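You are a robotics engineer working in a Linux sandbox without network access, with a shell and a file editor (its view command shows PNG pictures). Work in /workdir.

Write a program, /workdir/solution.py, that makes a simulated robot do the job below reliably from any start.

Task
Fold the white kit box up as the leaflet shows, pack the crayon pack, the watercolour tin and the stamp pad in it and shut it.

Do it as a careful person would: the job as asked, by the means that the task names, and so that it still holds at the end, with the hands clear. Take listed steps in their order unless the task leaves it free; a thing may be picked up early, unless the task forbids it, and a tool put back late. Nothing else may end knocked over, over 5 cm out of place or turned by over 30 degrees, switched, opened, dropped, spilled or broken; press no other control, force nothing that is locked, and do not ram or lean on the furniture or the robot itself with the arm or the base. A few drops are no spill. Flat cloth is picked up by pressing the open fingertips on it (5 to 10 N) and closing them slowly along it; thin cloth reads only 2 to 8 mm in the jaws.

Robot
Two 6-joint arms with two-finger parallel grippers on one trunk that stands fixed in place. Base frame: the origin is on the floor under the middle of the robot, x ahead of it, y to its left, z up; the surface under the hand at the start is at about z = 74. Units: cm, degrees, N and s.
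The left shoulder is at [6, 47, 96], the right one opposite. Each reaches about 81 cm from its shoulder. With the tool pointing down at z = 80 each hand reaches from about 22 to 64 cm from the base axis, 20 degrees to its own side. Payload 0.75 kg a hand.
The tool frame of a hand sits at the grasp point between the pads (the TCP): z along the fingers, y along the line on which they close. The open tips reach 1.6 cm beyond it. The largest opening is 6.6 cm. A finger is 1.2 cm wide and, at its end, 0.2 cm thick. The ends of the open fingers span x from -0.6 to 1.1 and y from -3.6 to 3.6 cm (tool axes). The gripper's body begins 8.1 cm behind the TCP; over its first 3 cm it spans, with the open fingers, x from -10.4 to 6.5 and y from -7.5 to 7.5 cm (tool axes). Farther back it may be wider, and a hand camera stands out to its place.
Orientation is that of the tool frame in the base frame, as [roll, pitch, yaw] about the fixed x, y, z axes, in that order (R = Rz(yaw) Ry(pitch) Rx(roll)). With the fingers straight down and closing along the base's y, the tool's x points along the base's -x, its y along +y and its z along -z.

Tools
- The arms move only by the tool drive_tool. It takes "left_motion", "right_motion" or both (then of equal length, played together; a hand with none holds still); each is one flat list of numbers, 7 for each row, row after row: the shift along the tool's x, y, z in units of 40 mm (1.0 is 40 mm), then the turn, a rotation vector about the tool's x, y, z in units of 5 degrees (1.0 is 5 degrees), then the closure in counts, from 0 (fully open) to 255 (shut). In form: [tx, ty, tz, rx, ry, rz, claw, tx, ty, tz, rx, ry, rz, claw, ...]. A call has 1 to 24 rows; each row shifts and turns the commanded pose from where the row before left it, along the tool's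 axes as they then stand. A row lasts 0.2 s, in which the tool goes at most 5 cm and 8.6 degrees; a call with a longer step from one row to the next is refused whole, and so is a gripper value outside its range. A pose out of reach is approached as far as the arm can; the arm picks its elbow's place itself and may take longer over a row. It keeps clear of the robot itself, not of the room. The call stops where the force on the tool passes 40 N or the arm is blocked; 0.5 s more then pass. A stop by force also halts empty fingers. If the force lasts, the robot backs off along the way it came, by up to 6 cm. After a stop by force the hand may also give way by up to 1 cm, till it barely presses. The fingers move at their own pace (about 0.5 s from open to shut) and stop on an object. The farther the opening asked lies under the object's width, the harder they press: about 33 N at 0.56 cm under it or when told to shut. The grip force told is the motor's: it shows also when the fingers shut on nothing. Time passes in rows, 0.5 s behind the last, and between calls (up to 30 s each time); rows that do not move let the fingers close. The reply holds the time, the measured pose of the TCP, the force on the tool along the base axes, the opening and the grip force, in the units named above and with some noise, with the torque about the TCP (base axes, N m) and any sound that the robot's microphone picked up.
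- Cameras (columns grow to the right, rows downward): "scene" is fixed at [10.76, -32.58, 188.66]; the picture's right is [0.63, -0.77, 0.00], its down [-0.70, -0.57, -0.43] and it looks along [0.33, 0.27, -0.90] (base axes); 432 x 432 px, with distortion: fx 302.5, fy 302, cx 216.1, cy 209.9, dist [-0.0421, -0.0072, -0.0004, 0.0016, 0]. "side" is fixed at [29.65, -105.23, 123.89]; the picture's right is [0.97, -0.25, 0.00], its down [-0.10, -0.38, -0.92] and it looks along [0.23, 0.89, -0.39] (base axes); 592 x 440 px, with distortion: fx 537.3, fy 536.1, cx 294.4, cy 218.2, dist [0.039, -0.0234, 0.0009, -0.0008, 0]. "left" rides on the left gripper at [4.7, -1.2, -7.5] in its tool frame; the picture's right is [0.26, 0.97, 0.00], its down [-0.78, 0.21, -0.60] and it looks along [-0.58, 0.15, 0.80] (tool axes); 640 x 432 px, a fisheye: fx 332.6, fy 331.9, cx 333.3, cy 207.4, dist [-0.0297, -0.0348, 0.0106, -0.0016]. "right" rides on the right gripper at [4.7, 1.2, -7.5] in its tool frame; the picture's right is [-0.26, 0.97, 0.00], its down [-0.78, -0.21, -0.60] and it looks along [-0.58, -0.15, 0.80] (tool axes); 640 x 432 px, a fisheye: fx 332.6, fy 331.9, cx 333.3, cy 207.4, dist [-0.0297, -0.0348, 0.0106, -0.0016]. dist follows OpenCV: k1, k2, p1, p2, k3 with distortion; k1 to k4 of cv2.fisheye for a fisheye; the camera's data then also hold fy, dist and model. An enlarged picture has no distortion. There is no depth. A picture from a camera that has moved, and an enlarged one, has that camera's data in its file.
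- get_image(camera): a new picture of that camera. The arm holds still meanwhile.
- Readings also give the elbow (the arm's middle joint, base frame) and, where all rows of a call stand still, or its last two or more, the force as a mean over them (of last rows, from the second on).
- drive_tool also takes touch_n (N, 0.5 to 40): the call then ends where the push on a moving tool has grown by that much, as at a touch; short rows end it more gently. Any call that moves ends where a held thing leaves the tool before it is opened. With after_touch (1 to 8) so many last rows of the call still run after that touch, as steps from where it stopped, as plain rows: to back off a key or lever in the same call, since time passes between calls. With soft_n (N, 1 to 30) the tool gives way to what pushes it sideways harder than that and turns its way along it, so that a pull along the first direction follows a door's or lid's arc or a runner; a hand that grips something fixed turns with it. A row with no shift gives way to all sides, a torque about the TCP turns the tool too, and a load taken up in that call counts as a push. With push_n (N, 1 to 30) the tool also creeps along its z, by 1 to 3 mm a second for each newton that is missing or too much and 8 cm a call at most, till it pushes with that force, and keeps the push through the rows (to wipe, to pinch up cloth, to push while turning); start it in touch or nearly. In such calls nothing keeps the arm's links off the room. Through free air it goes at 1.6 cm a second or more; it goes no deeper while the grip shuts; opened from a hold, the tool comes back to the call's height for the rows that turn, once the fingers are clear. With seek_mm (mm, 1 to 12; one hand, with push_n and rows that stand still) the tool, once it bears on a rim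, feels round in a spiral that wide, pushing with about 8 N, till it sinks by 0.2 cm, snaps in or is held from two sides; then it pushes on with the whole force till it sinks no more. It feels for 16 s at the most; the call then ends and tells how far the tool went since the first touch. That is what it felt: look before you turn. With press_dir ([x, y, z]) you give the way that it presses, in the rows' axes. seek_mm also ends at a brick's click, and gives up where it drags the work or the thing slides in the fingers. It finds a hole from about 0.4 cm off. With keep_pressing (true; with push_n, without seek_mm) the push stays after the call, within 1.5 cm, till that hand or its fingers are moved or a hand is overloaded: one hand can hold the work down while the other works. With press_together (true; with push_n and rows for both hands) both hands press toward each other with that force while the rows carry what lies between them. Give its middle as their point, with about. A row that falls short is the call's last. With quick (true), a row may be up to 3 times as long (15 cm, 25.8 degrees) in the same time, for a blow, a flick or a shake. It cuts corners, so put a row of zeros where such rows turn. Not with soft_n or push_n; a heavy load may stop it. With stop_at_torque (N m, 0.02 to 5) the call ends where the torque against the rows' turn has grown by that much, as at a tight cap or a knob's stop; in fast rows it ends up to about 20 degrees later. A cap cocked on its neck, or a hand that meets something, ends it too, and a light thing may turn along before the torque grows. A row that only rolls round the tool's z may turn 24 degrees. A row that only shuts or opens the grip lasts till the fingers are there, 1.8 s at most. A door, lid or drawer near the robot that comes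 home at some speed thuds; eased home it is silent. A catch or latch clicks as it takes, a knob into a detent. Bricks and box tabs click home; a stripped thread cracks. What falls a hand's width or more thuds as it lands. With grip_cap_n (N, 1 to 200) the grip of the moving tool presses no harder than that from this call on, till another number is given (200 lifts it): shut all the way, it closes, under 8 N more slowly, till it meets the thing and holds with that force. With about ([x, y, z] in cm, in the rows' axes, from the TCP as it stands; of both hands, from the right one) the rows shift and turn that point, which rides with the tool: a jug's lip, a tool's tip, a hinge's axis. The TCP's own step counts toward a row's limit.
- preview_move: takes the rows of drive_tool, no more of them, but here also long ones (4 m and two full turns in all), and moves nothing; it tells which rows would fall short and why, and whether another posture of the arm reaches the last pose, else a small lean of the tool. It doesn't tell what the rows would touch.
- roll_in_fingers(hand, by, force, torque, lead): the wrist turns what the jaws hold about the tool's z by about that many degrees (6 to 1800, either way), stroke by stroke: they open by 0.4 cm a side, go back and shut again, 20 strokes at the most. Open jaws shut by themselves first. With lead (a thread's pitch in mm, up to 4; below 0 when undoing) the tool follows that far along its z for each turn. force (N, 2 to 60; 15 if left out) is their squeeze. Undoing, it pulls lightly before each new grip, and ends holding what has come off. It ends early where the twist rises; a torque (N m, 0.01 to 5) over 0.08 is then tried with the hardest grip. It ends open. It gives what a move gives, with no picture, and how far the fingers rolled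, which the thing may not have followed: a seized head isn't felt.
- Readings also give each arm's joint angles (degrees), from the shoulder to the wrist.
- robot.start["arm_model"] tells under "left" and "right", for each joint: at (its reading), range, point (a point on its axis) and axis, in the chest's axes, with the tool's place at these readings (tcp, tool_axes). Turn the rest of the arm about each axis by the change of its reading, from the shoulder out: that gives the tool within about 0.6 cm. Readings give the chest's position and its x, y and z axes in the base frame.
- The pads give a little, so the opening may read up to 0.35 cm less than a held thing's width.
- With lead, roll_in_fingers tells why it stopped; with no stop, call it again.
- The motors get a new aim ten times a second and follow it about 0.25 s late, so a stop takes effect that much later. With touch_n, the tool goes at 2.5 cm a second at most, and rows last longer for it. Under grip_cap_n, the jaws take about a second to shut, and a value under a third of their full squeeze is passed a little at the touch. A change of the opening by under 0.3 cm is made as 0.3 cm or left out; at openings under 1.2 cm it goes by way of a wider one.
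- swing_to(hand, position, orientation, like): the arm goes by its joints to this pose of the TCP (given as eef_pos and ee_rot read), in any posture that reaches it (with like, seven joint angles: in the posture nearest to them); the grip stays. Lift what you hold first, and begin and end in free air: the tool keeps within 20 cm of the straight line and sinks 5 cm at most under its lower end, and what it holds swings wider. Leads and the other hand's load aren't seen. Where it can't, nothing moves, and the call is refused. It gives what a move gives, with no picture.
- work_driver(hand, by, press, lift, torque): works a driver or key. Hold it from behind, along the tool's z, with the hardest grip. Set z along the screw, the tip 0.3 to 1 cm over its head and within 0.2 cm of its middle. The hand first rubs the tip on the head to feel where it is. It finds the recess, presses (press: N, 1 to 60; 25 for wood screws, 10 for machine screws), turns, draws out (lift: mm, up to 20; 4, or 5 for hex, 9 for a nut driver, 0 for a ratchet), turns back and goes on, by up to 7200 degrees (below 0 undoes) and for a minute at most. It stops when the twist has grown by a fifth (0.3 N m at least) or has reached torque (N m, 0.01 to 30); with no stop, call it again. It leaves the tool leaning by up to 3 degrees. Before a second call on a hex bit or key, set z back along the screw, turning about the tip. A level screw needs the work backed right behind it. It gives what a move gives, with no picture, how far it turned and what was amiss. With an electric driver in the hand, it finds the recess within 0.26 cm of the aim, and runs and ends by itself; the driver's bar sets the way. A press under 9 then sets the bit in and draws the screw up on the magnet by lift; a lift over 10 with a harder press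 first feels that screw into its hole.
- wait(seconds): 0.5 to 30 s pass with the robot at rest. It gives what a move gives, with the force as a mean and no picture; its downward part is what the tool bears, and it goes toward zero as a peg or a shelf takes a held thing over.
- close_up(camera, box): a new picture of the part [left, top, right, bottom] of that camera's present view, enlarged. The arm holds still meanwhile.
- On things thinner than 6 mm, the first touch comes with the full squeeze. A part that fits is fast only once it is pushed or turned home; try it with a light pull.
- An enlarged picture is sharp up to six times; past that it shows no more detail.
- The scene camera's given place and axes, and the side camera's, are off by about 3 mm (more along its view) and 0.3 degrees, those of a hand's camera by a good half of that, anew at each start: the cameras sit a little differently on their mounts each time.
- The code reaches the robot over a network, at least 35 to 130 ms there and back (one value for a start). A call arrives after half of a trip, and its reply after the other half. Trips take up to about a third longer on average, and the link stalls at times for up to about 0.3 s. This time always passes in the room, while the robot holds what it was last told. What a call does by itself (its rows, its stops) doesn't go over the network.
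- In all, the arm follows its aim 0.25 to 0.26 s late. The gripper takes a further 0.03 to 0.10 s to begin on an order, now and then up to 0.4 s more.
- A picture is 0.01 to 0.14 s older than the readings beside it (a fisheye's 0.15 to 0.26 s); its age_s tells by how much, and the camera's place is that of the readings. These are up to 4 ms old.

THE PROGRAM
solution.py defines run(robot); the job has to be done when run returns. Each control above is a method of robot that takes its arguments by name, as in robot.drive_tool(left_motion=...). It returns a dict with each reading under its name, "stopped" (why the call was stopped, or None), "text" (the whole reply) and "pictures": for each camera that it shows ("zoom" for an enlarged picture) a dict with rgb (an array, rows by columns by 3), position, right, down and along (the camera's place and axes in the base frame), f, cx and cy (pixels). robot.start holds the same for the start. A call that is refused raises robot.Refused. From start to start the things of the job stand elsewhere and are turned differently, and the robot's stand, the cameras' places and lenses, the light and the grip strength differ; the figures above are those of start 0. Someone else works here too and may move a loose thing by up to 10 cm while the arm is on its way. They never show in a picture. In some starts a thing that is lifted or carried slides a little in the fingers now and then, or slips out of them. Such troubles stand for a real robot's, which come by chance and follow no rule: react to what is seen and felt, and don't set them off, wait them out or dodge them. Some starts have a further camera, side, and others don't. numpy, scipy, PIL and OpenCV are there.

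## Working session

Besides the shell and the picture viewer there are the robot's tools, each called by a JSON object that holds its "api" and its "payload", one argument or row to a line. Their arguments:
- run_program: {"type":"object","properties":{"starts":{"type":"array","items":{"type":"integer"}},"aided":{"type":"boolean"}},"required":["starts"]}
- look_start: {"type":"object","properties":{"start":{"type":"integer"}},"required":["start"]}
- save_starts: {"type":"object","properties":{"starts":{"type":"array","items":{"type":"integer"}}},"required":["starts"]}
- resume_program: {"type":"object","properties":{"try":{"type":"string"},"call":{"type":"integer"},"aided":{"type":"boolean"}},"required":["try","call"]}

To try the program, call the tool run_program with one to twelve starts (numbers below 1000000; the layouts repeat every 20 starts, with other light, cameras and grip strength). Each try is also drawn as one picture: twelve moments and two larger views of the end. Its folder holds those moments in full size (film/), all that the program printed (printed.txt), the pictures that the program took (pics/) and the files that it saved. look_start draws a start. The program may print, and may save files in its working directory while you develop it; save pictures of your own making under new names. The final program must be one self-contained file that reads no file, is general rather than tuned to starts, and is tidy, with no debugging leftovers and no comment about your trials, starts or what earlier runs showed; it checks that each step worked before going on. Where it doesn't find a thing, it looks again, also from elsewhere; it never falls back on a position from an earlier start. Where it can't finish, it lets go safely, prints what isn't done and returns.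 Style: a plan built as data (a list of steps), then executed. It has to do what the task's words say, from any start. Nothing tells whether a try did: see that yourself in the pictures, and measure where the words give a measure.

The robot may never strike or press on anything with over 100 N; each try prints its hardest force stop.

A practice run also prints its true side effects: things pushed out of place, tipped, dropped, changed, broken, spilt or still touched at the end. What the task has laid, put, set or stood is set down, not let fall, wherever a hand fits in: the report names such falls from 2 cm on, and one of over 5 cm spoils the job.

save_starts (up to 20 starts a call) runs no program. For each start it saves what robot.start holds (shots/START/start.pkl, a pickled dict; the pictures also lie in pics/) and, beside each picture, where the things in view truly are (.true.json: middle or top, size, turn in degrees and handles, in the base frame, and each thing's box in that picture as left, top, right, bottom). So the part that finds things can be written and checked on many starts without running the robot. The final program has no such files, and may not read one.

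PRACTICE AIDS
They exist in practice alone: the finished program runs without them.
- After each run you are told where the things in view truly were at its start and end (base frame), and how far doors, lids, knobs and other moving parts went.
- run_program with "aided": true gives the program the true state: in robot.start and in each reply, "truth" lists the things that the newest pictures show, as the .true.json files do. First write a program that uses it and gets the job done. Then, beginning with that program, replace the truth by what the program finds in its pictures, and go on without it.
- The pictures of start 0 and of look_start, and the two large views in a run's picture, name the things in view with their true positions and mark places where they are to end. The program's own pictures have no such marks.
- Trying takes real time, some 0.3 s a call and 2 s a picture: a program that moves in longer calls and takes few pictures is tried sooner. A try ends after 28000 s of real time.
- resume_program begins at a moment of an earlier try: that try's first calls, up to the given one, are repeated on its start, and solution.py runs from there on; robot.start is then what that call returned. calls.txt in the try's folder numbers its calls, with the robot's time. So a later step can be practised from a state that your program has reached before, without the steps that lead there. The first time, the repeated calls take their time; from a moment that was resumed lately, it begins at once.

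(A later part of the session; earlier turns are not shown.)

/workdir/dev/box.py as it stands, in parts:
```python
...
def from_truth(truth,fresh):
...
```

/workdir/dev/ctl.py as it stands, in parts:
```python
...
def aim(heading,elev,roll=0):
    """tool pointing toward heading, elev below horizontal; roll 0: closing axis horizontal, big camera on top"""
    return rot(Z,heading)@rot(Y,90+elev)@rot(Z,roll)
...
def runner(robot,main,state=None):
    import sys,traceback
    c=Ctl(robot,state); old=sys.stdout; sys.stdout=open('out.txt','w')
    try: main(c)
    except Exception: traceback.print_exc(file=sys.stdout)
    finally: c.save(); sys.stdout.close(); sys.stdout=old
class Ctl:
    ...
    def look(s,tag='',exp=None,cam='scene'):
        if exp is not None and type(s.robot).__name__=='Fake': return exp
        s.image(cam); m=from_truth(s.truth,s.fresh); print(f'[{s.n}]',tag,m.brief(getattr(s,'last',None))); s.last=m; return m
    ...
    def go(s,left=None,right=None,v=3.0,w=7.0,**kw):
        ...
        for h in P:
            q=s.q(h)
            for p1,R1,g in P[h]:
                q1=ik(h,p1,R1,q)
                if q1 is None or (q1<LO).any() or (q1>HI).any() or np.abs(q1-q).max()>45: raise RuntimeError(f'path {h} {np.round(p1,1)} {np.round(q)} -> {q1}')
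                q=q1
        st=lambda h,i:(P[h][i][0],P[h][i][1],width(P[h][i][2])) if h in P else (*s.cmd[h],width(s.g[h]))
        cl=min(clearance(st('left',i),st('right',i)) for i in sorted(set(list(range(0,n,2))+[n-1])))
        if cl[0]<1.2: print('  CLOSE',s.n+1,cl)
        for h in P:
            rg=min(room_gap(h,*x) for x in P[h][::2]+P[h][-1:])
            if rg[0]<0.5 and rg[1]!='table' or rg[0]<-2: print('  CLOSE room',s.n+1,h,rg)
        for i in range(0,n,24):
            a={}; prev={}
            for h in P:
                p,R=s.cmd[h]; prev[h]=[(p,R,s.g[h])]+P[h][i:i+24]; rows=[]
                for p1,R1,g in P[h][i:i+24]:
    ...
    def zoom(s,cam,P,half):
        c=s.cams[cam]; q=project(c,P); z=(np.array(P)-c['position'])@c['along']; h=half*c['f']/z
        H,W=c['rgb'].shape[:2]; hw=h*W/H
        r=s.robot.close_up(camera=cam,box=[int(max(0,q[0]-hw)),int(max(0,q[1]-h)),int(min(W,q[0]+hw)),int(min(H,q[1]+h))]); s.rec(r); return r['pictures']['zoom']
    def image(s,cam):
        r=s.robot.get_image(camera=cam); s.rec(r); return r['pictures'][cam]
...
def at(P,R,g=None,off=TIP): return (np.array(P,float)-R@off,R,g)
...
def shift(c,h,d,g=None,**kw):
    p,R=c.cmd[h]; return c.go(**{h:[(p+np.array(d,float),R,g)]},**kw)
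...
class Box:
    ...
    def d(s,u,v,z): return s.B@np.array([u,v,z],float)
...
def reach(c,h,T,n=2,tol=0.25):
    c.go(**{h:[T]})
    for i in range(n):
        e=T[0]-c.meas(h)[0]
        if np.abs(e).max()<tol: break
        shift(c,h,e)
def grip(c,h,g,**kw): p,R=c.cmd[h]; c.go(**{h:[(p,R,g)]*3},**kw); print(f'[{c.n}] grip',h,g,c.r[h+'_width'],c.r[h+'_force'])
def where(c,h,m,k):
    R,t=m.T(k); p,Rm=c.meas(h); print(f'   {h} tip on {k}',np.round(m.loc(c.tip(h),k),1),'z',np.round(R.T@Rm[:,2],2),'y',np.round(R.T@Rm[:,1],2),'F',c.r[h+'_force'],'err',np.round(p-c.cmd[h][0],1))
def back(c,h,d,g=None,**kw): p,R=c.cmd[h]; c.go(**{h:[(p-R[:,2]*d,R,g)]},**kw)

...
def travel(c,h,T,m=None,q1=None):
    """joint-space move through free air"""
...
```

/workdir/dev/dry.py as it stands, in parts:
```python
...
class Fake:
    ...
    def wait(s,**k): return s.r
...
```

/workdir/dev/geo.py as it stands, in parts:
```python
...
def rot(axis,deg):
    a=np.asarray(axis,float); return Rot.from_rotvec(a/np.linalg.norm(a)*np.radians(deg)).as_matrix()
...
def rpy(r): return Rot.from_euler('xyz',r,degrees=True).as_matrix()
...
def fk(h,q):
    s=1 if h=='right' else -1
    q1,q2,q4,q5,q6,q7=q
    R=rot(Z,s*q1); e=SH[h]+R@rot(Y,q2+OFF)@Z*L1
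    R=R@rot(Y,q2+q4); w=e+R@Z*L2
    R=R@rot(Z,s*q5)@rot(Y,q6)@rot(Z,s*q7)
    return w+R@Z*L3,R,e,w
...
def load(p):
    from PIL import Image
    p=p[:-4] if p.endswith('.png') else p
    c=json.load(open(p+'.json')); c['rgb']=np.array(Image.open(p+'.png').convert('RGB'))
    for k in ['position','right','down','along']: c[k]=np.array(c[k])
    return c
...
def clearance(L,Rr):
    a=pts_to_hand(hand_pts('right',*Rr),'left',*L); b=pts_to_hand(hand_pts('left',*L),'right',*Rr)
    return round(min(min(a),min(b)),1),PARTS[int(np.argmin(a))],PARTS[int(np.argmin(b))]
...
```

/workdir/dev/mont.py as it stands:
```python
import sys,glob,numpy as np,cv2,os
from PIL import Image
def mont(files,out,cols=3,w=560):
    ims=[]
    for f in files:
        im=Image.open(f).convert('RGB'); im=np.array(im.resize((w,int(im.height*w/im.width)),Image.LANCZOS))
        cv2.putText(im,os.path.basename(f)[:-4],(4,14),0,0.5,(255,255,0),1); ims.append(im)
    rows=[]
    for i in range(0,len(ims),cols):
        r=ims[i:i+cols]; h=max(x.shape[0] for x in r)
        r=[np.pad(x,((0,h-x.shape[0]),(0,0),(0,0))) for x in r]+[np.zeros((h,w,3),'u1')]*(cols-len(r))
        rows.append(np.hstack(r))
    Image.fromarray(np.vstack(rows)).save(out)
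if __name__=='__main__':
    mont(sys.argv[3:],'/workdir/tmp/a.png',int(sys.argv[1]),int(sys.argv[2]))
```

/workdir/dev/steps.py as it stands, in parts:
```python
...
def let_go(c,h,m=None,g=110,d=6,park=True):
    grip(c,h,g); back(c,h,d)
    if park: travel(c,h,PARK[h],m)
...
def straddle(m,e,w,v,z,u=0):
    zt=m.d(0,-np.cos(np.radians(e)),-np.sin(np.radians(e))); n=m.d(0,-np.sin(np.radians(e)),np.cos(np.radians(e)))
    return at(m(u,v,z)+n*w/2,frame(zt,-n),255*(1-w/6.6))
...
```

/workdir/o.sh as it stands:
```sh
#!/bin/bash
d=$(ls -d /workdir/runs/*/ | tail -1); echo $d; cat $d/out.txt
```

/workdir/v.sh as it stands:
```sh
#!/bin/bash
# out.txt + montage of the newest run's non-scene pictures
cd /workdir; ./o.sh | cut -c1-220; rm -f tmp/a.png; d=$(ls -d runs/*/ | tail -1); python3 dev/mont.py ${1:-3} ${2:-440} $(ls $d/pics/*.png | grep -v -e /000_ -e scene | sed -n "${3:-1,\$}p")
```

{"api": "resume_program", "payload": {
  "try": "runs/052_start4",
  "call": 255,
  "aided": true
}}

```text
start 4: the program ran to its end; ended at 400 s after 26 calls; force stops 0; side effects: kit box inner is still touched; picture: runs/053_start4/film.png
truly, at the start (base frame, cm): white kit box middle [39.1, -1.5, 74.1], turned -159.0 degrees; crayon pack middle [36.7, 34.2, 75.4], turned -100.0 degrees; white kit box inside top [39.1, -1.6, 74.3], turned -159.0 degrees; watercolour tin middle [45.7, 32.1, 75.4], turned -105.0 degrees; stamp pad middle [54.6, 29.9, 75.5], turned -99.0 degrees; white kit box right front ear middle [24.0, 4.3, 74.1], turned to -0.0 degrees (shut 90.0, open 0.0); white kit box right side middle [27.8, -5.8, 74.1], turned to 0.0 degrees (shut 90.0, open 0.0); white kit box front wall middle [35.2, 8.6, 74.1], turned to -0.0 degrees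 (shut 90.0, open 0.0); white kit box wall top middle [34.2, 11.4, 74.1], turned to -0.0 degrees (shut 90.0, open 0.0); white kit box inner wall middle [33.1, 14.2, 74.1], turned to -0.0 degrees (shut 90.0, open 0.0); white kit box right back ear middle [31.6, -15.8, 74.1], turned to 0.0 degrees (shut 90.0, open 0.0); white kit box back wall middle [42.9, -11.6, 74.1], turned to -0.0 degrees (shut 90.0, open 0.0); white kit box left front ear middle [46.5, 12.9, 74.1], turned to -0.0 degrees (shut 90.0, open 0.0); white kit box left side middle [50.3, 2.8, 74.1], turned to 0.0 degrees (shut 90.0, open 0.0); goods board middle [45.7, 32.1, 74.3], turned -103.0 degrees; white kit box left back ear middle [54.2, -7.2, 74.1], turned to 0.0 degrees (shut 90.0, open 0.0)
truly, at the end (base frame, cm): white kit box middle [40.3, -1.1, 74.2], turned -153.0 degrees; crayon pack middle [36.7, 34.2, 75.4], turned -100.0 degrees; white kit box inside top [40.4, -1.2, 74.3], turned -153.0 degrees; watercolour tin middle [45.7, 32.1, 75.4], turned -105.0 degrees; stamp pad middle [54.6, 29.9, 75.5], turned -99.0 degrees; white kit box wall top middle [36.4, 6.6, 79.7], turned to 40.6 degrees (shut 90.0, open 0.0); white kit box inner wall middle [37.6, 4.2, 79.1], turned to 75.3 degrees (shut 90.0, open 0.0); white kit box front wall middle [36.4, 6.5, 76.8], turned to 83.4 degrees (shut 90.0, open 0.0); white kit box left front ear middle [42.7, 9.0, 77.1], turned to 88.6 degrees (shut 90.0, open 0.0); white kit box right front ear middle [30.7, 2.9, 77.1], turned to 88.6 degrees (shut 90.0, open 0.0); white kit box right side middle [31.7, -5.5, 76.8], turned to 84.6 degrees (shut 90.0, open 0.0); white kit box left side middle [48.9, 3.4, 76.8], turned to 84.6 degrees (shut 90.0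, open 0.0); white kit box right back ear middle [38.1, -11.5, 77.1], turned to 82.1 degrees (shut 90.0, open 0.0); white kit box left back ear middle [50.2, -5.5, 77.1], turned to 77.4 degrees (shut 90.0, open 0.0); white kit box back wall middle [45.3, -10.7, 74.1], turned to -0.0 degrees (shut 90.0, open 0.0); goods board middle [45.7, 32.1, 74.3], turned -103.0 degrees
truly, parts that move: white kit box right front ear turns from 90 (shut) to 0 (open) degrees: -0 at the start, -0 to 88.7 on the way, 88.6 at the end; white kit box right side turns from 90 (shut) to 0 (open) degrees: 0 at the start, 0 to 88.4 on the way, 84.6 at the end; white kit box front wall turns from 90 (shut) to 0 (open) degrees: -0 at the start, -0 to 90.5 on the way, 83.4 at the end; white kit box wall top turns from 90 (shut) to 0 (open) degrees: -0 at the start, -0 to 73.5 on the way, 40.6 at the end; white kit box inner wall turns from 90 (shut) to 0 (open) degrees: -0 at the start, -0 to 124.3 on the way, 75.3 at the end; white kit box right back ear turns from 90 (shut) to 0 (open) degrees: 0 at the start, 0 to 82.3 on the way, 82.1 at the end; white kit box back wall turns from 90 (shut) to 0 (open) degrees: -0 at the start, -0.9 to 1.1 on the way, -0 at the end; white kit box left front ear turns from 90 (shut) to 0 (open) degrees: -0 at the start, -0 to 89.8 on the way, 88.6 at the end
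```

```bash
cd /workdir && rm rp.txt; ./v.sh 2 500 | grep -v CLOSE
```

```text
/workdir/runs/053_start4/
[256]  o [40.3  0.1 74.8] th 20.9 up [-0.  1.] Nf=90 N=88 front=90 top=59 inner=120 Nb=82 Ff=90 F=88 Fb=78 Nw=1
[257] grip left 255 0.81 [-4.1, 4.1, 0.4]
[258] light o [40.3  0.1 74.8] th 21 up [-0.  1.] 
25.5
[260] down o [40.5 -0.  74.2] th 21 up [ 0. -0.] 
[262] press o [40.5 -0.  74.2] th 21 up [ 0. -0.] 
   right tip on base [-7.2  9.7  5.8] z [ 0.32  0.73 -0.6 ] y [ 0.92 -0.4   0.01] F [-3.8, -5.7, 5.6] err [0.3 0.4 1. ]
0.86
[264] press o [40.5 -0.1 74.2] th 21 up [-0. -0.] 
   right tip on base [-7.   9.9  5.8] z [ 0.33  0.74 -0.59] y [ 0.92 -0.4   0.01] F [-3.9, -6.2, 9.4] err [0.4 0.6 1.7]
0.86
[266] press o [40.5 -0.1 74.2] th 21 up [-0. -0.] 
   right tip on base [-6.8 10.2  5.7] z [ 0.33  0.74 -0.58] y [ 0.92 -0.39  0.02] F [-5.8, -7.2, 13.7] err [0.5 0.9 2.3]
0.86
[268] press o [40.5 -0.  74.2] th 21 up [-0. -0.] 
   right tip on base [-6.7 10.5  5.7] z [ 0.33  0.75 -0.57] y [ 0.92 -0.39  0.02] F [-6.4, -8.1, 17.0] err [0.5 1.2 2.9]
0.86
[270] press o [40.5 -0.  74.2] th 21 up [ 0. -0.] 
   right tip on base [-6.5 10.6  5.7] z [ 0.34  0.76 -0.56] y [ 0.92 -0.39  0.03] F [-7.7, -10.1, 20.3] err [0.6 1.4 3.6]
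0.86
[272] press o [40.5 -0.  74.2] th 21 up [ 0. -0.] 
   right tip on base [-6.3 10.8  5.6] z [ 0.34  0.76 -0.55] y [ 0.92 -0.39  0.04] F [-6.6, -11.2, 25.0] err [0.7 1.7 4.2]
0.86
[274] w o [40.5 -0.  74.2] th 21 up [ 0. -0.] top=64 inner=116
[276] grip left 120 3.48 [1.3, -1.1, 1.8]
[279] rest o [40.3 -1.1 74.2] th 27 up [0. 0.] N=85 front=84 top=42 inner=76 Ff=89 F=85
```

```bash
cd /workdir && cat > solution.py <<'E'
import sys; sys.path.insert(0,'/workdir/dev')
from steps import *
def run(robot): runner(robot,main,('/workdir/runs/052_start4',251))
def main(c):
    m=c.look(''); shift(c,'left',[0,0,-0.9]); m=c.look('')
    R=aim(m.th+75,45,180)
    travel(c,'right',at(m(-5,3,6),R,255),m); reach(c,'right',at(m(-5,4.5,2),R,255)); where(c,'right',m,'base')
    shift(c,'right',m.d(0,2.6,0),v=1); where(c,'right',m,'base'); c.image('right')
    grip(c,'left',150); m1=c.look('open',m); back(c,'left',6); m1=c.look('off',m); m=m1
    travel(c,'left',straddle(m,40,0,6.3,8.5,2),m); reach(c,'left',straddle(m,40,0,6.3,6.3,2)); where(c,'left',m,'base'); c.image('left')
    for i in range(4):
        ok=shift(c,'left',[0,0,-2 if i==0 else -0.7]); c.wait(1); m1=c.look('press',m); where(c,'left',m1,'base')
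    for i in range(3):
        shift(c,'right',m.d(0,0.7,0),v=1); m1=c.look('push',m); where(c,'right',m1,'base')
    c.zoom('side',m(0,8,4),10)
    shift(c,'right',m.d(0,-4,5)); shift(c,'left',m.d(0,3,8)); m=c.look('rest',m);  c.zoom('side',m(0,8,4),10); c.image('right')
E
python3 dev/dry.py runs/052_start4 251
```

```text
  CLOSE 257 (-0.2, 'body', 'body')
  CLOSE 259 (-0.2, 'body', 'body')
  CLOSE 260 (0.4, 'cam', 'cam')
```

```bash
cd /workdir && sed -i 's/aim(m.th+75,45,180)/aim(m.th+75,38,0)/; s/m(-5,3,6)/m(-5,0,7)/' solution.py; python3 dev/dry.py runs/052_start4 251; sed -i 's/aim(m.th+75,38,0)/aim(m.th+70,42,180)/' solution.py;  python3 dev/dry.py runs/052_start4 251
```

```text
  CLOSE 258 (-0.7, 'body', 'body')
  CLOSE 260 (-0.7, 'body', 'body')
  CLOSE 261 (0.5, 'cam', 'd405')
  CLOSE travel 262 left -0.2 0.3
  CLOSE 262 (-0.2, 'cam', 'd405')
  CLOSE 257 (0.5, 'body', 'body')
  CLOSE 259 (0.5, 'body', 'body')
  CLOSE 260 (0.7, 'cam', 'cam')
```

{"api": "resume_program", "payload": {
  "try": "runs/052_start4",
  "call": 251,
  "aided": true
}}

```text
start 4: the program ran to its end; ended at 410 s after 42 calls; force stops 0; side effects: none; picture: runs/054_start4/film.png
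truly, at the start (base frame, cm): white kit box middle [39.1, -1.5, 74.1], turned -159.0 degrees; crayon pack middle [36.7, 34.2, 75.4], turned -100.0 degrees; white kit box inside top [39.1, -1.6, 74.3], turned -159.0 degrees; watercolour tin middle [45.7, 32.1, 75.4], turned -105.0 degrees; stamp pad middle [54.6, 29.9, 75.5], turned -99.0 degrees; white kit box right front ear middle [24.0, 4.3, 74.1], turned to -0.0 degrees (shut 90.0, open 0.0); white kit box right side middle [27.8, -5.8, 74.1], turned to 0.0 degrees (shut 90.0, open 0.0); white kit box front wall middle [35.2, 8.6, 74.1], turned to -0.0 degrees (shut 90.0, open 0.0); white kit box wall top middle [34.2, 11.4, 74.1], turned to -0.0 degrees (shut 90.0, open 0.0); white kit box inner wall middle [33.1, 14.2, 74.1], turned to -0.0 degrees (shut 90.0, open 0.0); white kit box right back ear middle [31.6, -15.8, 74.1], turned to 0.0 degrees (shut 90.0, open 0.0); white kit box back wall middle [42.9, -11.6, 74.1], turned to -0.0 degrees (shut 90.0, open 0.0); white kit box left front ear middle [46.5, 12.9, 74.1], turned to -0.0 degrees (shut 90.0, open 0.0); white kit box left side middle [50.3, 2.8, 74.1], turned to 0.0 degrees (shut 90.0, open 0.0); goods board middle [45.7, 32.1, 74.3], turned -103.0 degrees; white kit box left back ear middle [54.2, -7.2, 74.1], turned to 0.0 degrees (shut 90.0, open 0.0)
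truly, at the end (base frame, cm): white kit box middle [36.9, 2.6, 74.2], turned -173.0 degrees; crayon pack middle [36.7, 34.2, 75.4], turned -100.0 degrees; white kit box inside top [36.9, 2.4, 74.3], turned -173.0 degrees; watercolour tin middle [45.7, 32.1, 75.4], turned -105.0 degrees; stamp pad middle [54.6, 29.9, 75.5], turned -99.0 degrees; white kit box inner wall middle [35.8, 11.4, 79.8], turned to 72.6 degrees (shut 90.0, open 0.0); white kit box right side middle [27.2, 1.3, 76.8], turned to 81.3 degrees (shut 90.0, open 0.0); white kit box wall top middle [35.5, 13.9, 78.7], turned to 36.9 degrees (shut 90.0, open 0.0); white kit box front wall middle [35.7, 12.3, 76.3], turned to 52.4 degrees (shut 90.0, open 0.0); white kit box left front ear middle [42.8, 11.6, 77.2], turned to 82.6 degrees (shut 90.0, open 0.0); white kit box right back ear middle [31.1, -6.4, 77.2], turned to 82.7 degrees (shut 90.0, open 0.0); white kit box right front ear middle [29.0, 9.9, 77.2], turned to 80.8 degrees (shut 90.0, open 0.0); white kit box back wall middle [38.3, -8.1, 74.2], turned to -0.0 degrees (shut 90.0, open 0.0); white kit box left side middle [46.7, 3.8, 76.8], turned to 80.6 degrees (shut 90.0, open 0.0); white kit box left back ear middle [44.9, -4.9, 77.2], turned to 77.3 degrees (shut 90.0, open 0.0); white kit box lid middle [39.6, -18.4, 74.1], turned to 0.0 degrees (shut 90.0, open 0.0)
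truly, parts that move: white kit box right front ear turns from 90 (shut) to 0 (open) degrees: -0 at the start, -0 to 92.7 on the way, 80.8 at the end; white kit box right side turns from 90 (shut) to 0 (open) degrees: 0 at the start, 0 to 87.9 on the way, 81.3 at the end; white kit box front wall turns from 90 (shut) to 0 (open) degrees: -0 at the start, -0 to 90.6 on the way, 52.4 at the end; white kit box wall top turns from 90 (shut) to 0 (open) degrees: -0 at the start, -0 to 69.1 on the way, 36.9 at the end; white kit box inner wall turns from 90 (shut) to 0 (open) degrees: -0 at the start, -0 to 124.3 on the way, 72.6 at the end; white kit box right back ear turns from 90 (shut) to 0 (open) degrees: 0 at the start, 0 to 108.1 on the way, 82.7 at the end; white kit box back wall turns from 90 (shut) to 0 (open) degrees: -0 at the start, -0.9 to 1.1 on the way, -0 at the end; white kit box left front ear turns from 90 (shut) to 0 (open) degrees: -0 at the start, -0 to 91.7 on the way, 82.6 at the end
```

```bash
cd /workdir && ./v.sh 3 430 | grep -v CLOSE
```

```text
/workdir/runs/054_start4/
[252]  o [40.3  0.1 74.8] th 20.9 up [-0.  1.] Nf=90 N=88 front=90 top=58 inner=121 Nb=82 Ff=90 F=88 Fb=78 Nw=1
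[254]  o [40.3  0.2 74.2] th 21 up [ 0. -0.] 
   right tip on base [-4.2  4.5  2.6] z [ 0.31  0.71 -0.63] y [ 0.93 -0.37  0.04] F [13.7, 7.9, 12.3] err [2.2 1.  2.7]
   right tip on base [-3.8  5.2  2.3] z [ 0.32  0.7  -0.64] y [ 0.91 -0.41  0.01] F [-1.8, -30.9, 25.6] err [ 3.2 -0.7  2.4]
[261] grip left 150 2.78 [0.0, 2.5, 3.1]
[262] open o [38.4  0.4 74.2] th 10 up [ 0. -0.] top=47 inner=115 Nb=94
[264] off o [38.3  0.7 74.3] th 10 up [ 1. -0.] Nb=91
  STOP stopped in row 5 (left hand): the held thing left the tool; the commanded pose is now the measured one
   left tip on base [2.1 6.1 6.5] z [ 0.01 -0.77 -0.63] y [ 0.01  0.63 -0.77] F [2.0, -1.4, 1.8] err [ 0.2 -0.4  1. ]
[272] press o [37.7  1.7 74.1] th 6 up [-0.  0.] N=86 top=46 inner=102 Nb=83 F=86
   left tip on base [2.1 5.  5.5] z [ 0.07 -0.78 -0.62] y [-0.02  0.62 -0.78] F [-4.9, 3.5, 12.6] err [ 0.2 -0.5  1.8]
[275] press o [37.7  1.7 74.1] th 6 up [-0.  0.] Nf=92 front=91 top=52 inner=96
   left tip on base [2.1 4.7 5.5] z [ 0.07 -0.79 -0.61] y [-0.01  0.61 -0.79] F [-7.5, 5.6, 17.8] err [ 0.3 -0.7  2.5]
[278] press o [37.7  1.7 74.1] th 6 up [-0. -0.] top=56 inner=92
   left tip on base [2.3 4.4 5.4] z [ 0.08 -0.8  -0.6 ] y [ 0.   0.6 -0.8] F [-9.2, 6.4, 22.8] err [ 0.5 -1.   3.1]
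[281] press o [37.7  1.7 74.1] th 6 up [-0. -0.] top=61 inner=87
   left tip on base [2.5 4.1 5.3] z [ 0.08 -0.8  -0.59] y [ 0.01  0.6  -0.8 ] F [-10.9, 8.0, 27.9] err [ 0.7 -1.3  3.7]
[283] push o [37.7  1.7 74.1] th 6 up [-0.  0.] top=62
   right tip on base [-5.   4.2  1.8] z [ 0.09  0.76 -0.64] y [ 0.99 -0.11  0.01] F [-1.8, -8.0, 3.7] err [0.9 0.4 2. ]
[285] push o [37.7  1.7 74.1] th 6 up [-0. -0.] top=64 inner=92
   right tip on base [-4.9  4.8  2. ] z [ 0.09  0.76 -0.64] y [ 0.99 -0.11  0.01] F [-4.0, -9.6, 3.2] err [1.  0.3 2.1]
[287] push o [37.7  1.7 74.1] th 6 up [-0. -0.] top=67 inner=98 Nb=93
   right tip on base [-4.7  5.5  2.2] z [ 0.1   0.76 -0.64] y [ 0.99 -0.12  0.01] F [-4.1, -10.1, 4.2] err [1.2 0.3 2.3]
[291] rest o [36.9  2.6 74.1] th 7 up [-0. -0.] Nf=81 N=81 front=52 top=37 inner=73 Nb=83 Ff=83 F=81
```

```bash
cd /workdir
cat > solution.py <<'E'
import sys; sys.path.insert(0,'/workdir/dev')
from steps import *
def run(robot): runner(robot,main,('/workdir/runs/052_start4',251))
def ang(c,tag):
    c.image('scene'); m=from_truth(c.truth,c.fresh); print(f'[{c.n}] {tag}',np.round(m.o,1),{k:m.a[k] for k in('front','top','inner','N','F')}); return m
def main(c):
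    m=c.look(''); shift(c,'left',[0,0,-0.9]); grip(c,'left',190); grip(c,'left',255,grip_cap_n=4); print(c.r['left_finger_force']); m=ang(c,'light')
    R=rot(m.d(1,0,0),-8)@aim(m.th,50,90); P=m(-7.3,7.65,5.8)
    travel(c,'right',at(P+Z*3,R,255),m); reach(c,'right',at(P+Z*0.6,R,255),tol=0.1); where(c,'right',m,'base'); c.image('right'); c.zoom('scene',P,6)
    for i in range(3):
        ok=shift(c,'right',[0,0,-1.8 if i==0 else -0.7]); m1=ang(c,'press'); where(c,'right',m1,'base')
        for j in range(2): c.wait(6); ang(c,' w'); print([l for l in c.r['text'].split('\n') if 'click' in l or 'sound' in l])
    c.image('right')
    shift(c,'right',[0,0,9]); ang(c,'up'); let_go(c,'left',park=False,g=120); m=c.look('rest',m);  c.zoom('side',m(0,8,4),10)
E
python3 dev/dry.py runs/052_start4 251; sed -i 's/^    c.image(.scene.); m=from_truth/    if type(c.robot).__name__=="Fake": return c.look()\n&/' solution.py; python3 dev/dry.py runs/052_start4 251
```

```text
  CLOSE 257 (1.1, 'cam', 'f-')
  File "/workdir/solution.py", line 11, in main
    if q1 is None or (q1<LO).any() or (q1>HI).any() or np.abs(q1-q).max()>45: raise RuntimeError(f'path {h} {np.round(p1,1)} {np.round(q)} -> {q1}')
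RuntimeError: path right [29.9  4.2 80.8] [ 77.  42.  81. -50.  50. 175.] -> [ 77.13237258  44.48229586  80.67889245 -51.89384717  48.98881374 176.8049397 ]
  CLOSE 257 (1.1, 'cam', 'f-')
  File "/workdir/solution.py", line 12, in main
    if q1 is None or (q1<LO).any() or (q1>HI).any() or np.abs(q1-q).max()>45: raise RuntimeError(f'path {h} {np.round(p1,1)} {np.round(q)} -> {q1}')
RuntimeError: path right [29.9  4.2 80.8] [ 77.  42.  81. -50.  50. 175.] -> [ 77.13237258  44.48229586  80.67889245 -51.89384717  48.98881374 176.8049397 ]
```

```bash
cd /workdir && sed -i 's/aim(m.th,50,90)/aim(m.th,50,-90)/' solution.py; python3 dev/dry.py runs/052_start4 251
```

```text
  CLOSE room 260 right (np.float64(0.3), 'platform')
  CLOSE room 263 right (np.float64(-0.5), 'platform')
  CLOSE room 269 right (np.float64(-0.8), 'platform')
  CLOSE room 275 right (np.float64(-0.8), 'platform')
  CLOSE room 282 right (np.float64(0.3), 'platform')
  CLOSE 285 (1.1, 'cam', 'f+')
```

{"api": "resume_program", "payload": {
  "try": "runs/052_start4",
  "call": 251,
  "aided": true
}}

```text
start 4: the program ran to its end; ended at 388 s after 7 calls; force stops 0; side effects: kit box front is still touched; kit box inner is still touched; picture: runs/055_start4/film.png
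truly, at the start (base frame, cm): white kit box middle [39.1, -1.5, 74.1], turned -159.0 degrees; crayon pack middle [36.7, 34.2, 75.4], turned -100.0 degrees; white kit box inside top [39.1, -1.6, 74.3], turned -159.0 degrees; watercolour tin middle [45.7, 32.1, 75.4], turned -105.0 degrees; stamp pad middle [54.6, 29.9, 75.5], turned -99.0 degrees; white kit box right front ear middle [24.0, 4.3, 74.1], turned to -0.0 degrees (shut 90.0, open 0.0); white kit box right side middle [27.8, -5.8, 74.1], turned to 0.0 degrees (shut 90.0, open 0.0); white kit box front wall middle [35.2, 8.6, 74.1], turned to -0.0 degrees (shut 90.0, open 0.0); white kit box wall top middle [34.2, 11.4, 74.1], turned to -0.0 degrees (shut 90.0, open 0.0); white kit box inner wall middle [33.1, 14.2, 74.1], turned to -0.0 degrees (shut 90.0, open 0.0); white kit box right back ear middle [31.6, -15.8, 74.1], turned to 0.0 degrees (shut 90.0, open 0.0); white kit box back wall middle [42.9, -11.6, 74.1], turned to -0.0 degrees (shut 90.0, open 0.0); white kit box left front ear middle [46.5, 12.9, 74.1], turned to -0.0 degrees (shut 90.0, open 0.0); white kit box left side middle [50.3, 2.8, 74.1], turned to 0.0 degrees (shut 90.0, open 0.0); goods board middle [45.7, 32.1, 74.3], turned -103.0 degrees; white kit box left back ear middle [54.2, -7.2, 74.1], turned to 0.0 degrees (shut 90.0, open 0.0)
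truly, at the end (base frame, cm): white kit box middle [40.3, 0.3, 74.1], turned -159.0 degrees; crayon pack middle [36.7, 34.2, 75.4], turned -100.0 degrees; white kit box inside top [40.4, 0.1, 74.3], turned -159.0 degrees; watercolour tin middle [45.7, 32.1, 75.4], turned -105.0 degrees; stamp pad middle [54.6, 29.9, 75.5], turned -99.0 degrees; white kit box inner wall middle [37.8, 7.0, 77.3], turned to 120.2 degrees (shut 90.0, open 0.0); white kit box front wall middle [37.4, 7.9, 76.8], turned to 90.3 degrees (shut 90.0, open 0.0); white kit box wall top middle [37.5, 7.6, 79.7], turned to 49.8 degrees (shut 90.0, open 0.0); white kit box right front ear middle [31.4, 5.2, 76.9], turned to 89.8 degrees (shut 90.0, open 0.0); white kit box left side middle [49.2, 3.7, 76.8], turned to 87.5 degrees (shut 90.0, open 0.0); white kit box right side middle [31.4, -3.1, 76.8], turned to 87.6 degrees (shut 90.0, open 0.0); white kit box left back ear middle [49.5, -5.3, 76.9], turned to 77.5 degrees (shut 90.0, open 0.0); white kit box right back ear middle [37.1, -9.8, 76.9], turned to 82.2 degrees (shut 90.0, open 0.0); white kit box back wall middle [44.2, -9.8, 74.1], turned to -0.0 degrees (shut 90.0, open 0.0); goods board middle [45.7, 32.1, 74.3], turned -103.0 degrees; white kit box lid middle [47.9, -19.5, 74.1], turned to -0.0 degrees (shut 90.0, open 0.0)
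truly, parts that move: white kit box right front ear turns from 90 (shut) to 0 (open) degrees: -0 at the start, -0 to 90 on the way, 89.8 at the end; white kit box right side turns from 90 (shut) to 0 (open) degrees: 0 at the start, 0 to 87.8 on the way, 87.6 at the end; white kit box front wall turns from 90 (shut) to 0 (open) degrees: -0 at the start, -0 to 90.5 on the way, 90.3 at the end; white kit box wall top turns from 90 (shut) to 0 (open) degrees: -0 at the start, -0 to 58.7 on the way, 49.8 at the end; white kit box inner wall turns from 90 (shut) to 0 (open) degrees: -0 at the start, -0 to 121.5 on the way, 120.2 at the end; white kit box right back ear turns from 90 (shut) to 0 (open) degrees: 0 at the start, 0 to 82.2 on the way, 82.2 at the end; white kit box back wall turns from 90 (shut) to 0 (open) degrees: -0 at the start, -0.9 to 0.1 on the way, -0 at the end; white kit box left front ear turns from 90 (shut) to 0 (open) degrees: -0 at the start, -0 to 90 on the way, 89.8 at the end
```

```bash
cd /workdir && ./v.sh 2 560 | grep -v CLOSE
```

```text
/workdir/runs/055_start4/
[252]  o [40.3  0.1 74.8] th 20.9 up [-0.  1.] Nf=90 N=88 front=90 top=58 inner=121 Nb=82 Ff=90 F=88 Fb=78 Nw=1
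[254] grip left 190 1.57 [-3.1, 4.9, 4.8]
[255] grip left 255 1.57 [-3.3, 3.6, 4.3]
2.3
[256] light [40.3  0.3 74.1] {'front': 90.3, 'top': 49.8, 'inner': 120.1, 'N': 87.6, 'F': 87.5}
  TXT right hand out of reach, approached as far as the arm can: row 15 (row 15: the arm would meet the other arm; short by 0.3 cm and 4.0 degrees)
Traceback (most recent call last):
  File "/workdir/dev/ctl.py", line 15, in runner
    try: main(c)
         ~~~~^^^
  File "solution.py", line 10, in main
    travel(c,'right',at(P+Z*3,R,255),m); reach(c,'right',at(P+Z*0.6,R,255),tol=0.1); where(c,'right',m,'base'); c.image('right'); c.zoom('scene',P,6)
    ~~~~~~^^^^^^^^^^^^^^^^^^^^^^^^^^^^^
  File "/workdir/dev/ctl.py", line 254, in travel
    return c.go(**{h:best[1]},v=4.5,w=8.4)
           ~~~~^^^^^^^^^^^^^^^^^^^^^^^^^^^
  File "/workdir/dev/ctl.py", line 100, in go
    if 'out of reach' in r['text']: raise RuntimeError('reach')
                                    ^^^^^^^^^^^^^^^^^^^^^^^^^^^
RuntimeError: reachTraceback (most recent call last):
  File "/workdir/dev/mont.py", line 15, in <module>
    mont(sys.argv[3:],'/workdir/tmp/a.png',int(sys.argv[1]),int(sys.argv[2]))
    ~~~~^^^^^^^^^^^^^^^^^^^^^^^^^^^^^^^^^^^^^^^^^^^^^^^^^^^^^^^^^^^^^^^^^^^^^
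  File "/workdir/dev/mont.py", line 13, in mont
    Image.fromarray(np.vstack(rows)).save(out)
                    ~~~~~~~~~^^^^^^
    return _nx.concatenate(arrs, 0, dtype=dtype, casting=casting)
           ~~~~~~~~~~~~~~~^^^^^^^^^^^^^^^^^^^^^^^^^^^^^^^^^^^^^^^
ValueError: need at least one array to concatenate
```

```bash
cd /workdir
cat > solution.py <<'E'
import sys; sys.path.insert(0,'/workdir/dev')
from steps import *
def run(robot): runner(robot,main,('/workdir/runs/051_start4',245))
def ang(c,tag):
    if type(c.robot).__name__=="Fake": return c.look()
    c.image('scene'); m=from_truth(c.truth,c.fresh); print(f'[{c.n}] {tag}',np.round(m.o,1),{k:m.a[k] for k in('front','top','inner','N','F')}); return m
def snd(c):
    t=[l for l in c.r['text'].split('\n') if 'click' in l or 'sound' in l]
    if t: print(t)
def main(c):
    m=c.look('')
    c.go(left=[straddle(m,85,2.6,7.6,1.6,0),straddle(m,85,2.6,7.6,1.6,5.5),straddle(m,90,2.6,7.8,1.4,5.5)],v=1,w=3); m=ang(c,'moved')
    shift(c,'right',[0,-3,6]); grip(c,'left',255,grip_cap_n=10); print(c.r['left_finger_force']); m=ang(c,'light')
    R=rot(m.d(1,0,0),-8)@aim(m.th,65,-90); P=m(-7,7.65,5.8)
    travel(c,'right',at(P+Z*3,R,255),m); reach(c,'right',at(P+Z*0.6,R,255),tol=0.1); where(c,'right',m,'base'); c.image('right'); c.zoom('scene',P,6)
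    for i in range(3):
        ok=shift(c,'right',[0,0,-1.8 if i==0 else -0.6]); m1=ang(c,'press'); where(c,'right',m1,'base')
        for j in range(2): c.wait(8); snd(c); ang(c,' w')
    c.image('right')
    shift(c,'right',[0,0,9]); ang(c,'up'); let_go(c,'left',park=False,g=120); m=c.look('rest',m);  c.zoom('side',m(0,8,4),10)
E
sed -i 's/if cl\[0\]<1.2:/if cl[0]<2:/' dev/ctl.py; python3 dev/dry.py runs/051_start4 245
```

```text
  CLOSE 247 (0.7, 'body', 'cam')
  CLOSE 249 (1.8, 'body', 'cam')
  CLOSE room 257 right (np.float64(-0.2), 'platform')
  CLOSE room 263 right (np.float64(-0.7), 'platform')
  CLOSE room 269 right (np.float64(-0.7), 'platform')
```

```bash
cd /workdir && sed -i 's/aim(m.th,65,-90); P=m(-7,/aim(m.th,72,-90); P=m(-6.5,/; s/straddle(m,85,2.6,7.6,1.6,0),straddle(m,85,2.6,7.6,1.6,5.5),straddle(m,90,2.6,7.8,1.4,5.5)\]/straddle(m,79,2.8,7.3,1.6,0),straddle(m,79,2.8,7.3,1.6,5.5)]/; s/shift(c,.right.,\[0,-3,6\]); grip/shift(c,"right",[0,-3,6]); c.go(left=[straddle(m,90,2.6,7.8,1.4,5.5)],v=1,w=3); grip/' solution.py; python3 dev/dry.py runs/051_start4 245
```

```text
  CLOSE 247 (1.3, 'body', 'cam')
  CLOSE room 264 right (np.float64(0.4), 'platform')
  CLOSE 270 (1.6, 'cam', 'body')
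  CLOSE room 270 right (np.float64(0.4), 'platform')
```

{"api": "resume_program", "payload": {
  "try": "runs/051_start4",
  "call": 245,
  "aided": true
}}

```text
start 4: the program ran to its end; ended at 383 s after 9 calls; force stops 0; side effects: kit box front is still touched; kit box inner is still touched; picture: runs/056_start4/film.png
truly, at the start (base frame, cm): white kit box middle [39.1, -1.5, 74.1], turned -159.0 degrees; crayon pack middle [36.7, 34.2, 75.4], turned -100.0 degrees; white kit box inside top [39.1, -1.6, 74.3], turned -159.0 degrees; watercolour tin middle [45.7, 32.1, 75.4], turned -105.0 degrees; stamp pad middle [54.6, 29.9, 75.5], turned -99.0 degrees; white kit box right front ear middle [24.0, 4.3, 74.1], turned to -0.0 degrees (shut 90.0, open 0.0); white kit box right side middle [27.8, -5.8, 74.1], turned to 0.0 degrees (shut 90.0, open 0.0); white kit box front wall middle [35.2, 8.6, 74.1], turned to -0.0 degrees (shut 90.0, open 0.0); white kit box wall top middle [34.2, 11.4, 74.1], turned to -0.0 degrees (shut 90.0, open 0.0); white kit box inner wall middle [33.1, 14.2, 74.1], turned to -0.0 degrees (shut 90.0, open 0.0); white kit box right back ear middle [31.6, -15.8, 74.1], turned to 0.0 degrees (shut 90.0, open 0.0); white kit box back wall middle [42.9, -11.6, 74.1], turned to -0.0 degrees (shut 90.0, open 0.0); white kit box left front ear middle [46.5, 12.9, 74.1], turned to -0.0 degrees (shut 90.0, open 0.0); white kit box left side middle [50.3, 2.8, 74.1], turned to 0.0 degrees (shut 90.0, open 0.0); goods board middle [45.7, 32.1, 74.3], turned -103.0 degrees; white kit box left back ear middle [54.2, -7.2, 74.1], turned to 0.0 degrees (shut 90.0, open 0.0)
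truly, at the end (base frame, cm): white kit box middle [46.2, -0.5, 74.2], turned -168.0 degrees; crayon pack middle [36.7, 34.2, 75.4], turned -100.0 degrees; white kit box inside top [46.2, -0.7, 74.3], turned -168.0 degrees; watercolour tin middle [45.7, 32.1, 75.4], turned -105.0 degrees; stamp pad middle [54.6, 29.9, 75.5], turned -99.0 degrees; white kit box inner wall middle [44.6, 6.8, 77.2], turned to 120.7 degrees (shut 90.0, open 0.0); white kit box front wall middle [44.5, 7.4, 76.8], turned to 90.5 degrees (shut 90.0, open 0.0); white kit box wall top middle [44.5, 7.1, 79.6], turned to 57.7 degrees (shut 90.0, open 0.0); white kit box right front ear middle [38.1, 5.7, 76.9], turned to 90.0 degrees (shut 90.0, open 0.0); white kit box left side middle [55.5, 1.5, 76.8], turned to 87.7 degrees (shut 90.0, open 0.0); white kit box right side middle [36.9, -2.5, 76.8], turned to 87.7 degrees (shut 90.0, open 0.0); white kit box left back ear middle [54.5, -7.4, 76.9], turned to 77.4 degrees (shut 90.0, open 0.0); white kit box right back ear middle [41.5, -10.0, 76.9], turned to 82.2 degrees (shut 90.0, open 0.0); white kit box back wall middle [48.5, -11.1, 74.2], turned to -0.0 degrees (shut 90.0, open 0.0); goods board middle [45.7, 32.1, 74.3], turned -103.0 degrees; white kit box lid middle [50.7, -21.2, 74.2], turned to 0.0 degrees (shut 90.0, open 0.0)
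truly, parts that move: white kit box right front ear turns from 90 (shut) to 0 (open) degrees: -0 at the start, -0 to 90 on the way, 90 at the end; white kit box right side turns from 90 (shut) to 0 (open) degrees: 0 at the start, 0 to 87.7 on the way, 87.7 at the end; white kit box front wall turns from 90 (shut) to 0 (open) degrees: -0 at the start, -0 to 90.5 on the way, 90.5 at the end; white kit box wall top turns from 90 (shut) to 0 (open) degrees: -0 at the start, -0 to 57.7 on the way, 57.7 at the end; white kit box inner wall turns from 90 (shut) to 0 (open) degrees: -0 at the start, -0 to 125 on the way, 120.7 at the end; white kit box right back ear turns from 90 (shut) to 0 (open) degrees: 0 at the start, 0 to 82.3 on the way, 82.2 at the end; white kit box back wall turns from 90 (shut) to 0 (open) degrees: -0 at the start, -0 to 0.3 on the way, -0 at the end; white kit box left front ear turns from 90 (shut) to 0 (open) degrees: -0 at the start, -0 to -0 on the way, -0 at the end
```

```bash
cd /workdir && ./v.sh 2 560 | grep -v CLOSE
```

```text
/workdir/runs/056_start4/
[246]  o [37.6  0.3 74.2] th 17.4 up [0. 0.] Nf=90 N=87 front=90 top=37 inner=124 Nb=82 Ff=90 F=87 Fb=78 Nw=1
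[248] moved [42.   0.2 74.2] {'front': 89.5, 'top': 28.0, 'inner': 121.3, 'N': 87.0, 'F': 87.0}
[251] grip left 255 2.0 [-6.1, 4.7, 3.0]
8.1
[252] light [46.  -0.1 74.2] {'front': 90.4, 'top': 37.3, 'inner': 124.7, 'N': 87.2, 'F': 87.2}
  TXT right hand out of reach, approached as far as the arm can: row 5 (row 5: the arm would meet the other arm; short by 0.7 cm and 7.0 degrees)
Traceback (most recent call last):
  File "/workdir/dev/ctl.py", line 15, in runner
    try: main(c)
         ~~~~^^^
  File "solution.py", line 15, in main
    travel(c,'right',at(P+Z*3,R,255),m); reach(c,'right',at(P+Z*0.6,R,255),tol=0.1); where(c,'right',m,'base'); c.image('right'); c.zoom('scene',P,6)
    ~~~~~~^^^^^^^^^^^^^^^^^^^^^^^^^^^^^
  File "/workdir/dev/ctl.py", line 254, in travel
    return c.go(**{h:best[1]},v=4.5,w=8.4)
           ~~~~^^^^^^^^^^^^^^^^^^^^^^^^^^^
  File "/workdir/dev/ctl.py", line 100, in go
    if 'out of reach' in r['text']: raise RuntimeError('reach')
                                    ^^^^^^^^^^^^^^^^^^^^^^^^^^^
RuntimeError: reachTraceback (most recent call last):
  File "/workdir/dev/mont.py", line 15, in <module>
    mont(sys.argv[3:],'/workdir/tmp/a.png',int(sys.argv[1]),int(sys.argv[2]))
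    ~~~~^^^^^^^^^^^^^^^^^^^^^^^^^^^^^^^^^^^^^^^^^^^^^^^^^^^^^^^^^^^^^^^^^^^^^
  File "/workdir/dev/mont.py", line 13, in mont
    Image.fromarray(np.vstack(rows)).save(out)
                    ~~~~~~~~~^^^^^^
    return _nx.concatenate(arrs, 0, dtype=dtype, casting=casting)
           ~~~~~~~~~~~~~~~^^^^^^^^^^^^^^^^^^^^^^^^^^^^^^^^^^^^^^^
ValueError: need at least one array to concatenate
```

```bash
cd /workdir && cat > tmp/t4.py <<'E'
import sys; sys.path.insert(0,'/workdir/dev')
from ctl import *
for run in ['055_start4','056_start4']:
    d=pickle.load(open(f'runs/{run}/log.pkl','rb')); e=d['log'][-1]; r=e['r']
    print(r['text'][:1500])
    S={h:(np.array(r[h+'_eef_pos']),rpy(r[h+'_ee_rot']),r[h+'_width']) for h in('left','right')}
    print(clearance(S['left'],S['right']), clearance((*e['cmd']['left'],2),(*e['cmd']['right'],0)))
    for h in S:
        q=np.array(r[h+'_joint angles'])[[0,1,3,4,5,6]]; print(h,q,[np.round(x,1) for x in (fk(h,q)[0],*fk(h,q)[2:])])
E
python3 tmp/t4.py | cut -c1-250
```

```text
t: 387.7
left_eef_pos: [38.23, 7.7, 77.3]
left_ee_rot: [178.3, 0.0, -162.4]
left_force: [-2.2, 2.5, 3.7]
left_moment: [0.08, 0.06, -0.02]
left_width: 1.57
left_finger_force: 3.0
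left_joint angles: [50.9, 45.8, 0.0, 75.1, -0.6, 60.8, 68.8]
left_elbow: [22.19, 27.1, 112.59]
right_eef_pos: [33.34, 0.06, 90.79]
right_ee_rot: [-165.3, 20.7, -129.5]
right_force: [-2.9, -11.4, 0.8]
right_moment: [0.59, 0.15, -0.06]
right_width: 0.0
right_finger_force: 25.8
right_joint angles: [67.0, 30.9, 0.0, 78.2, -23.8, 57.5, 29.7]
right_elbow: [14.0, -28.11, 118.7]
right hand out of reach, approached as far as the arm can: row 15 (row 15: the arm would meet the other arm; short by 0.3 cm and 4.0 degrees)
right joints allow a turn about the tool's z of: [140.0, 0.0]
chest position: [0.0, -0.01, 96.01]
chest axes: [[1.0, 0.0, 0.0001], [0.0, 1.0, 0.0], [-0.0001, 0.0, 1.0]]
(2.9, 'cam', 'f-') (2.8, 'cam', 'f+')
left [50.9 45.8 75.1 -0.6 60.8 68.8] [array([38.2,  7.7, 77.2]), array([ 22.2,  27.1, 112.6]), array([38.4,  7.1, 97.2])]
right [ 67.   30.9  78.2 -23.8  57.5  29.7] [array([33.4,  0.1, 90.7]), array([ 14. , -28.1, 118.7]), array([ 25.1,  -2. , 108.8])]
t: 383.4
left_eef_pos: [46.19, 7.67, 77.57]
left_ee_rot: [180.0, 0.0, -167.7]
left_force: [-2.5, 3.0, 4.1]
left_moment: [0.13, 0.04, -0.09]
left_width: 0.97
left_finger_force: 8.2
left_joint angles: [44.4, 55.6, 0.0, 54.8, 0.1, 69.6, 56.6]
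left_elbow: [26.1, 27.29, 107.98]
right_eef_pos: [39.63, 3.94, 91.39]
right_ee_rot: [-173.6, 12.1, -130.1]
right_force: [-2.2, -7.1, 2.1]
right_moment: [0.1, 0.28, -0.21]
right_width: 0.0
right_finger_force: 25.6
right_joint angles: [59.3, 51.7, 0.0, 36.6, -8.3, 80.9, 10.5]
right_elbow: [19.9, -23.6, 109.9]
right hand out of reach, approached as far as the arm can: row 5 (row 5: the arm would meet the other arm; short by 0.7 cm and 7.0 degrees)
right joints allow a turn about the tool's z of: [20.0, 0.0]
chest position: [-0.01, -0.01, 96.01]
chest axes: [[1.0, 0.0, 0.0001], [0.0, 1.0, 0.0], [-0.0001, 0.0, 1.0]]
(1.6, 'wrist', 'f-') (1.3, 'cam', 'body')
left [44.4 55.6 54.8  0.1 69.6 56.6] [array([46.2,  7.6, 77.5]), array([ 26.1,  27.3, 108. ]), array([46.2,  7.6, 97.5])]
right [59.3 51.7 36.6 -8.3 80.9 10.5] [array([39.6,  4. , 91.3]), array([ 19.9, -23.6, 109.9]), array([ 35.2,   2.2, 110.8])]
```

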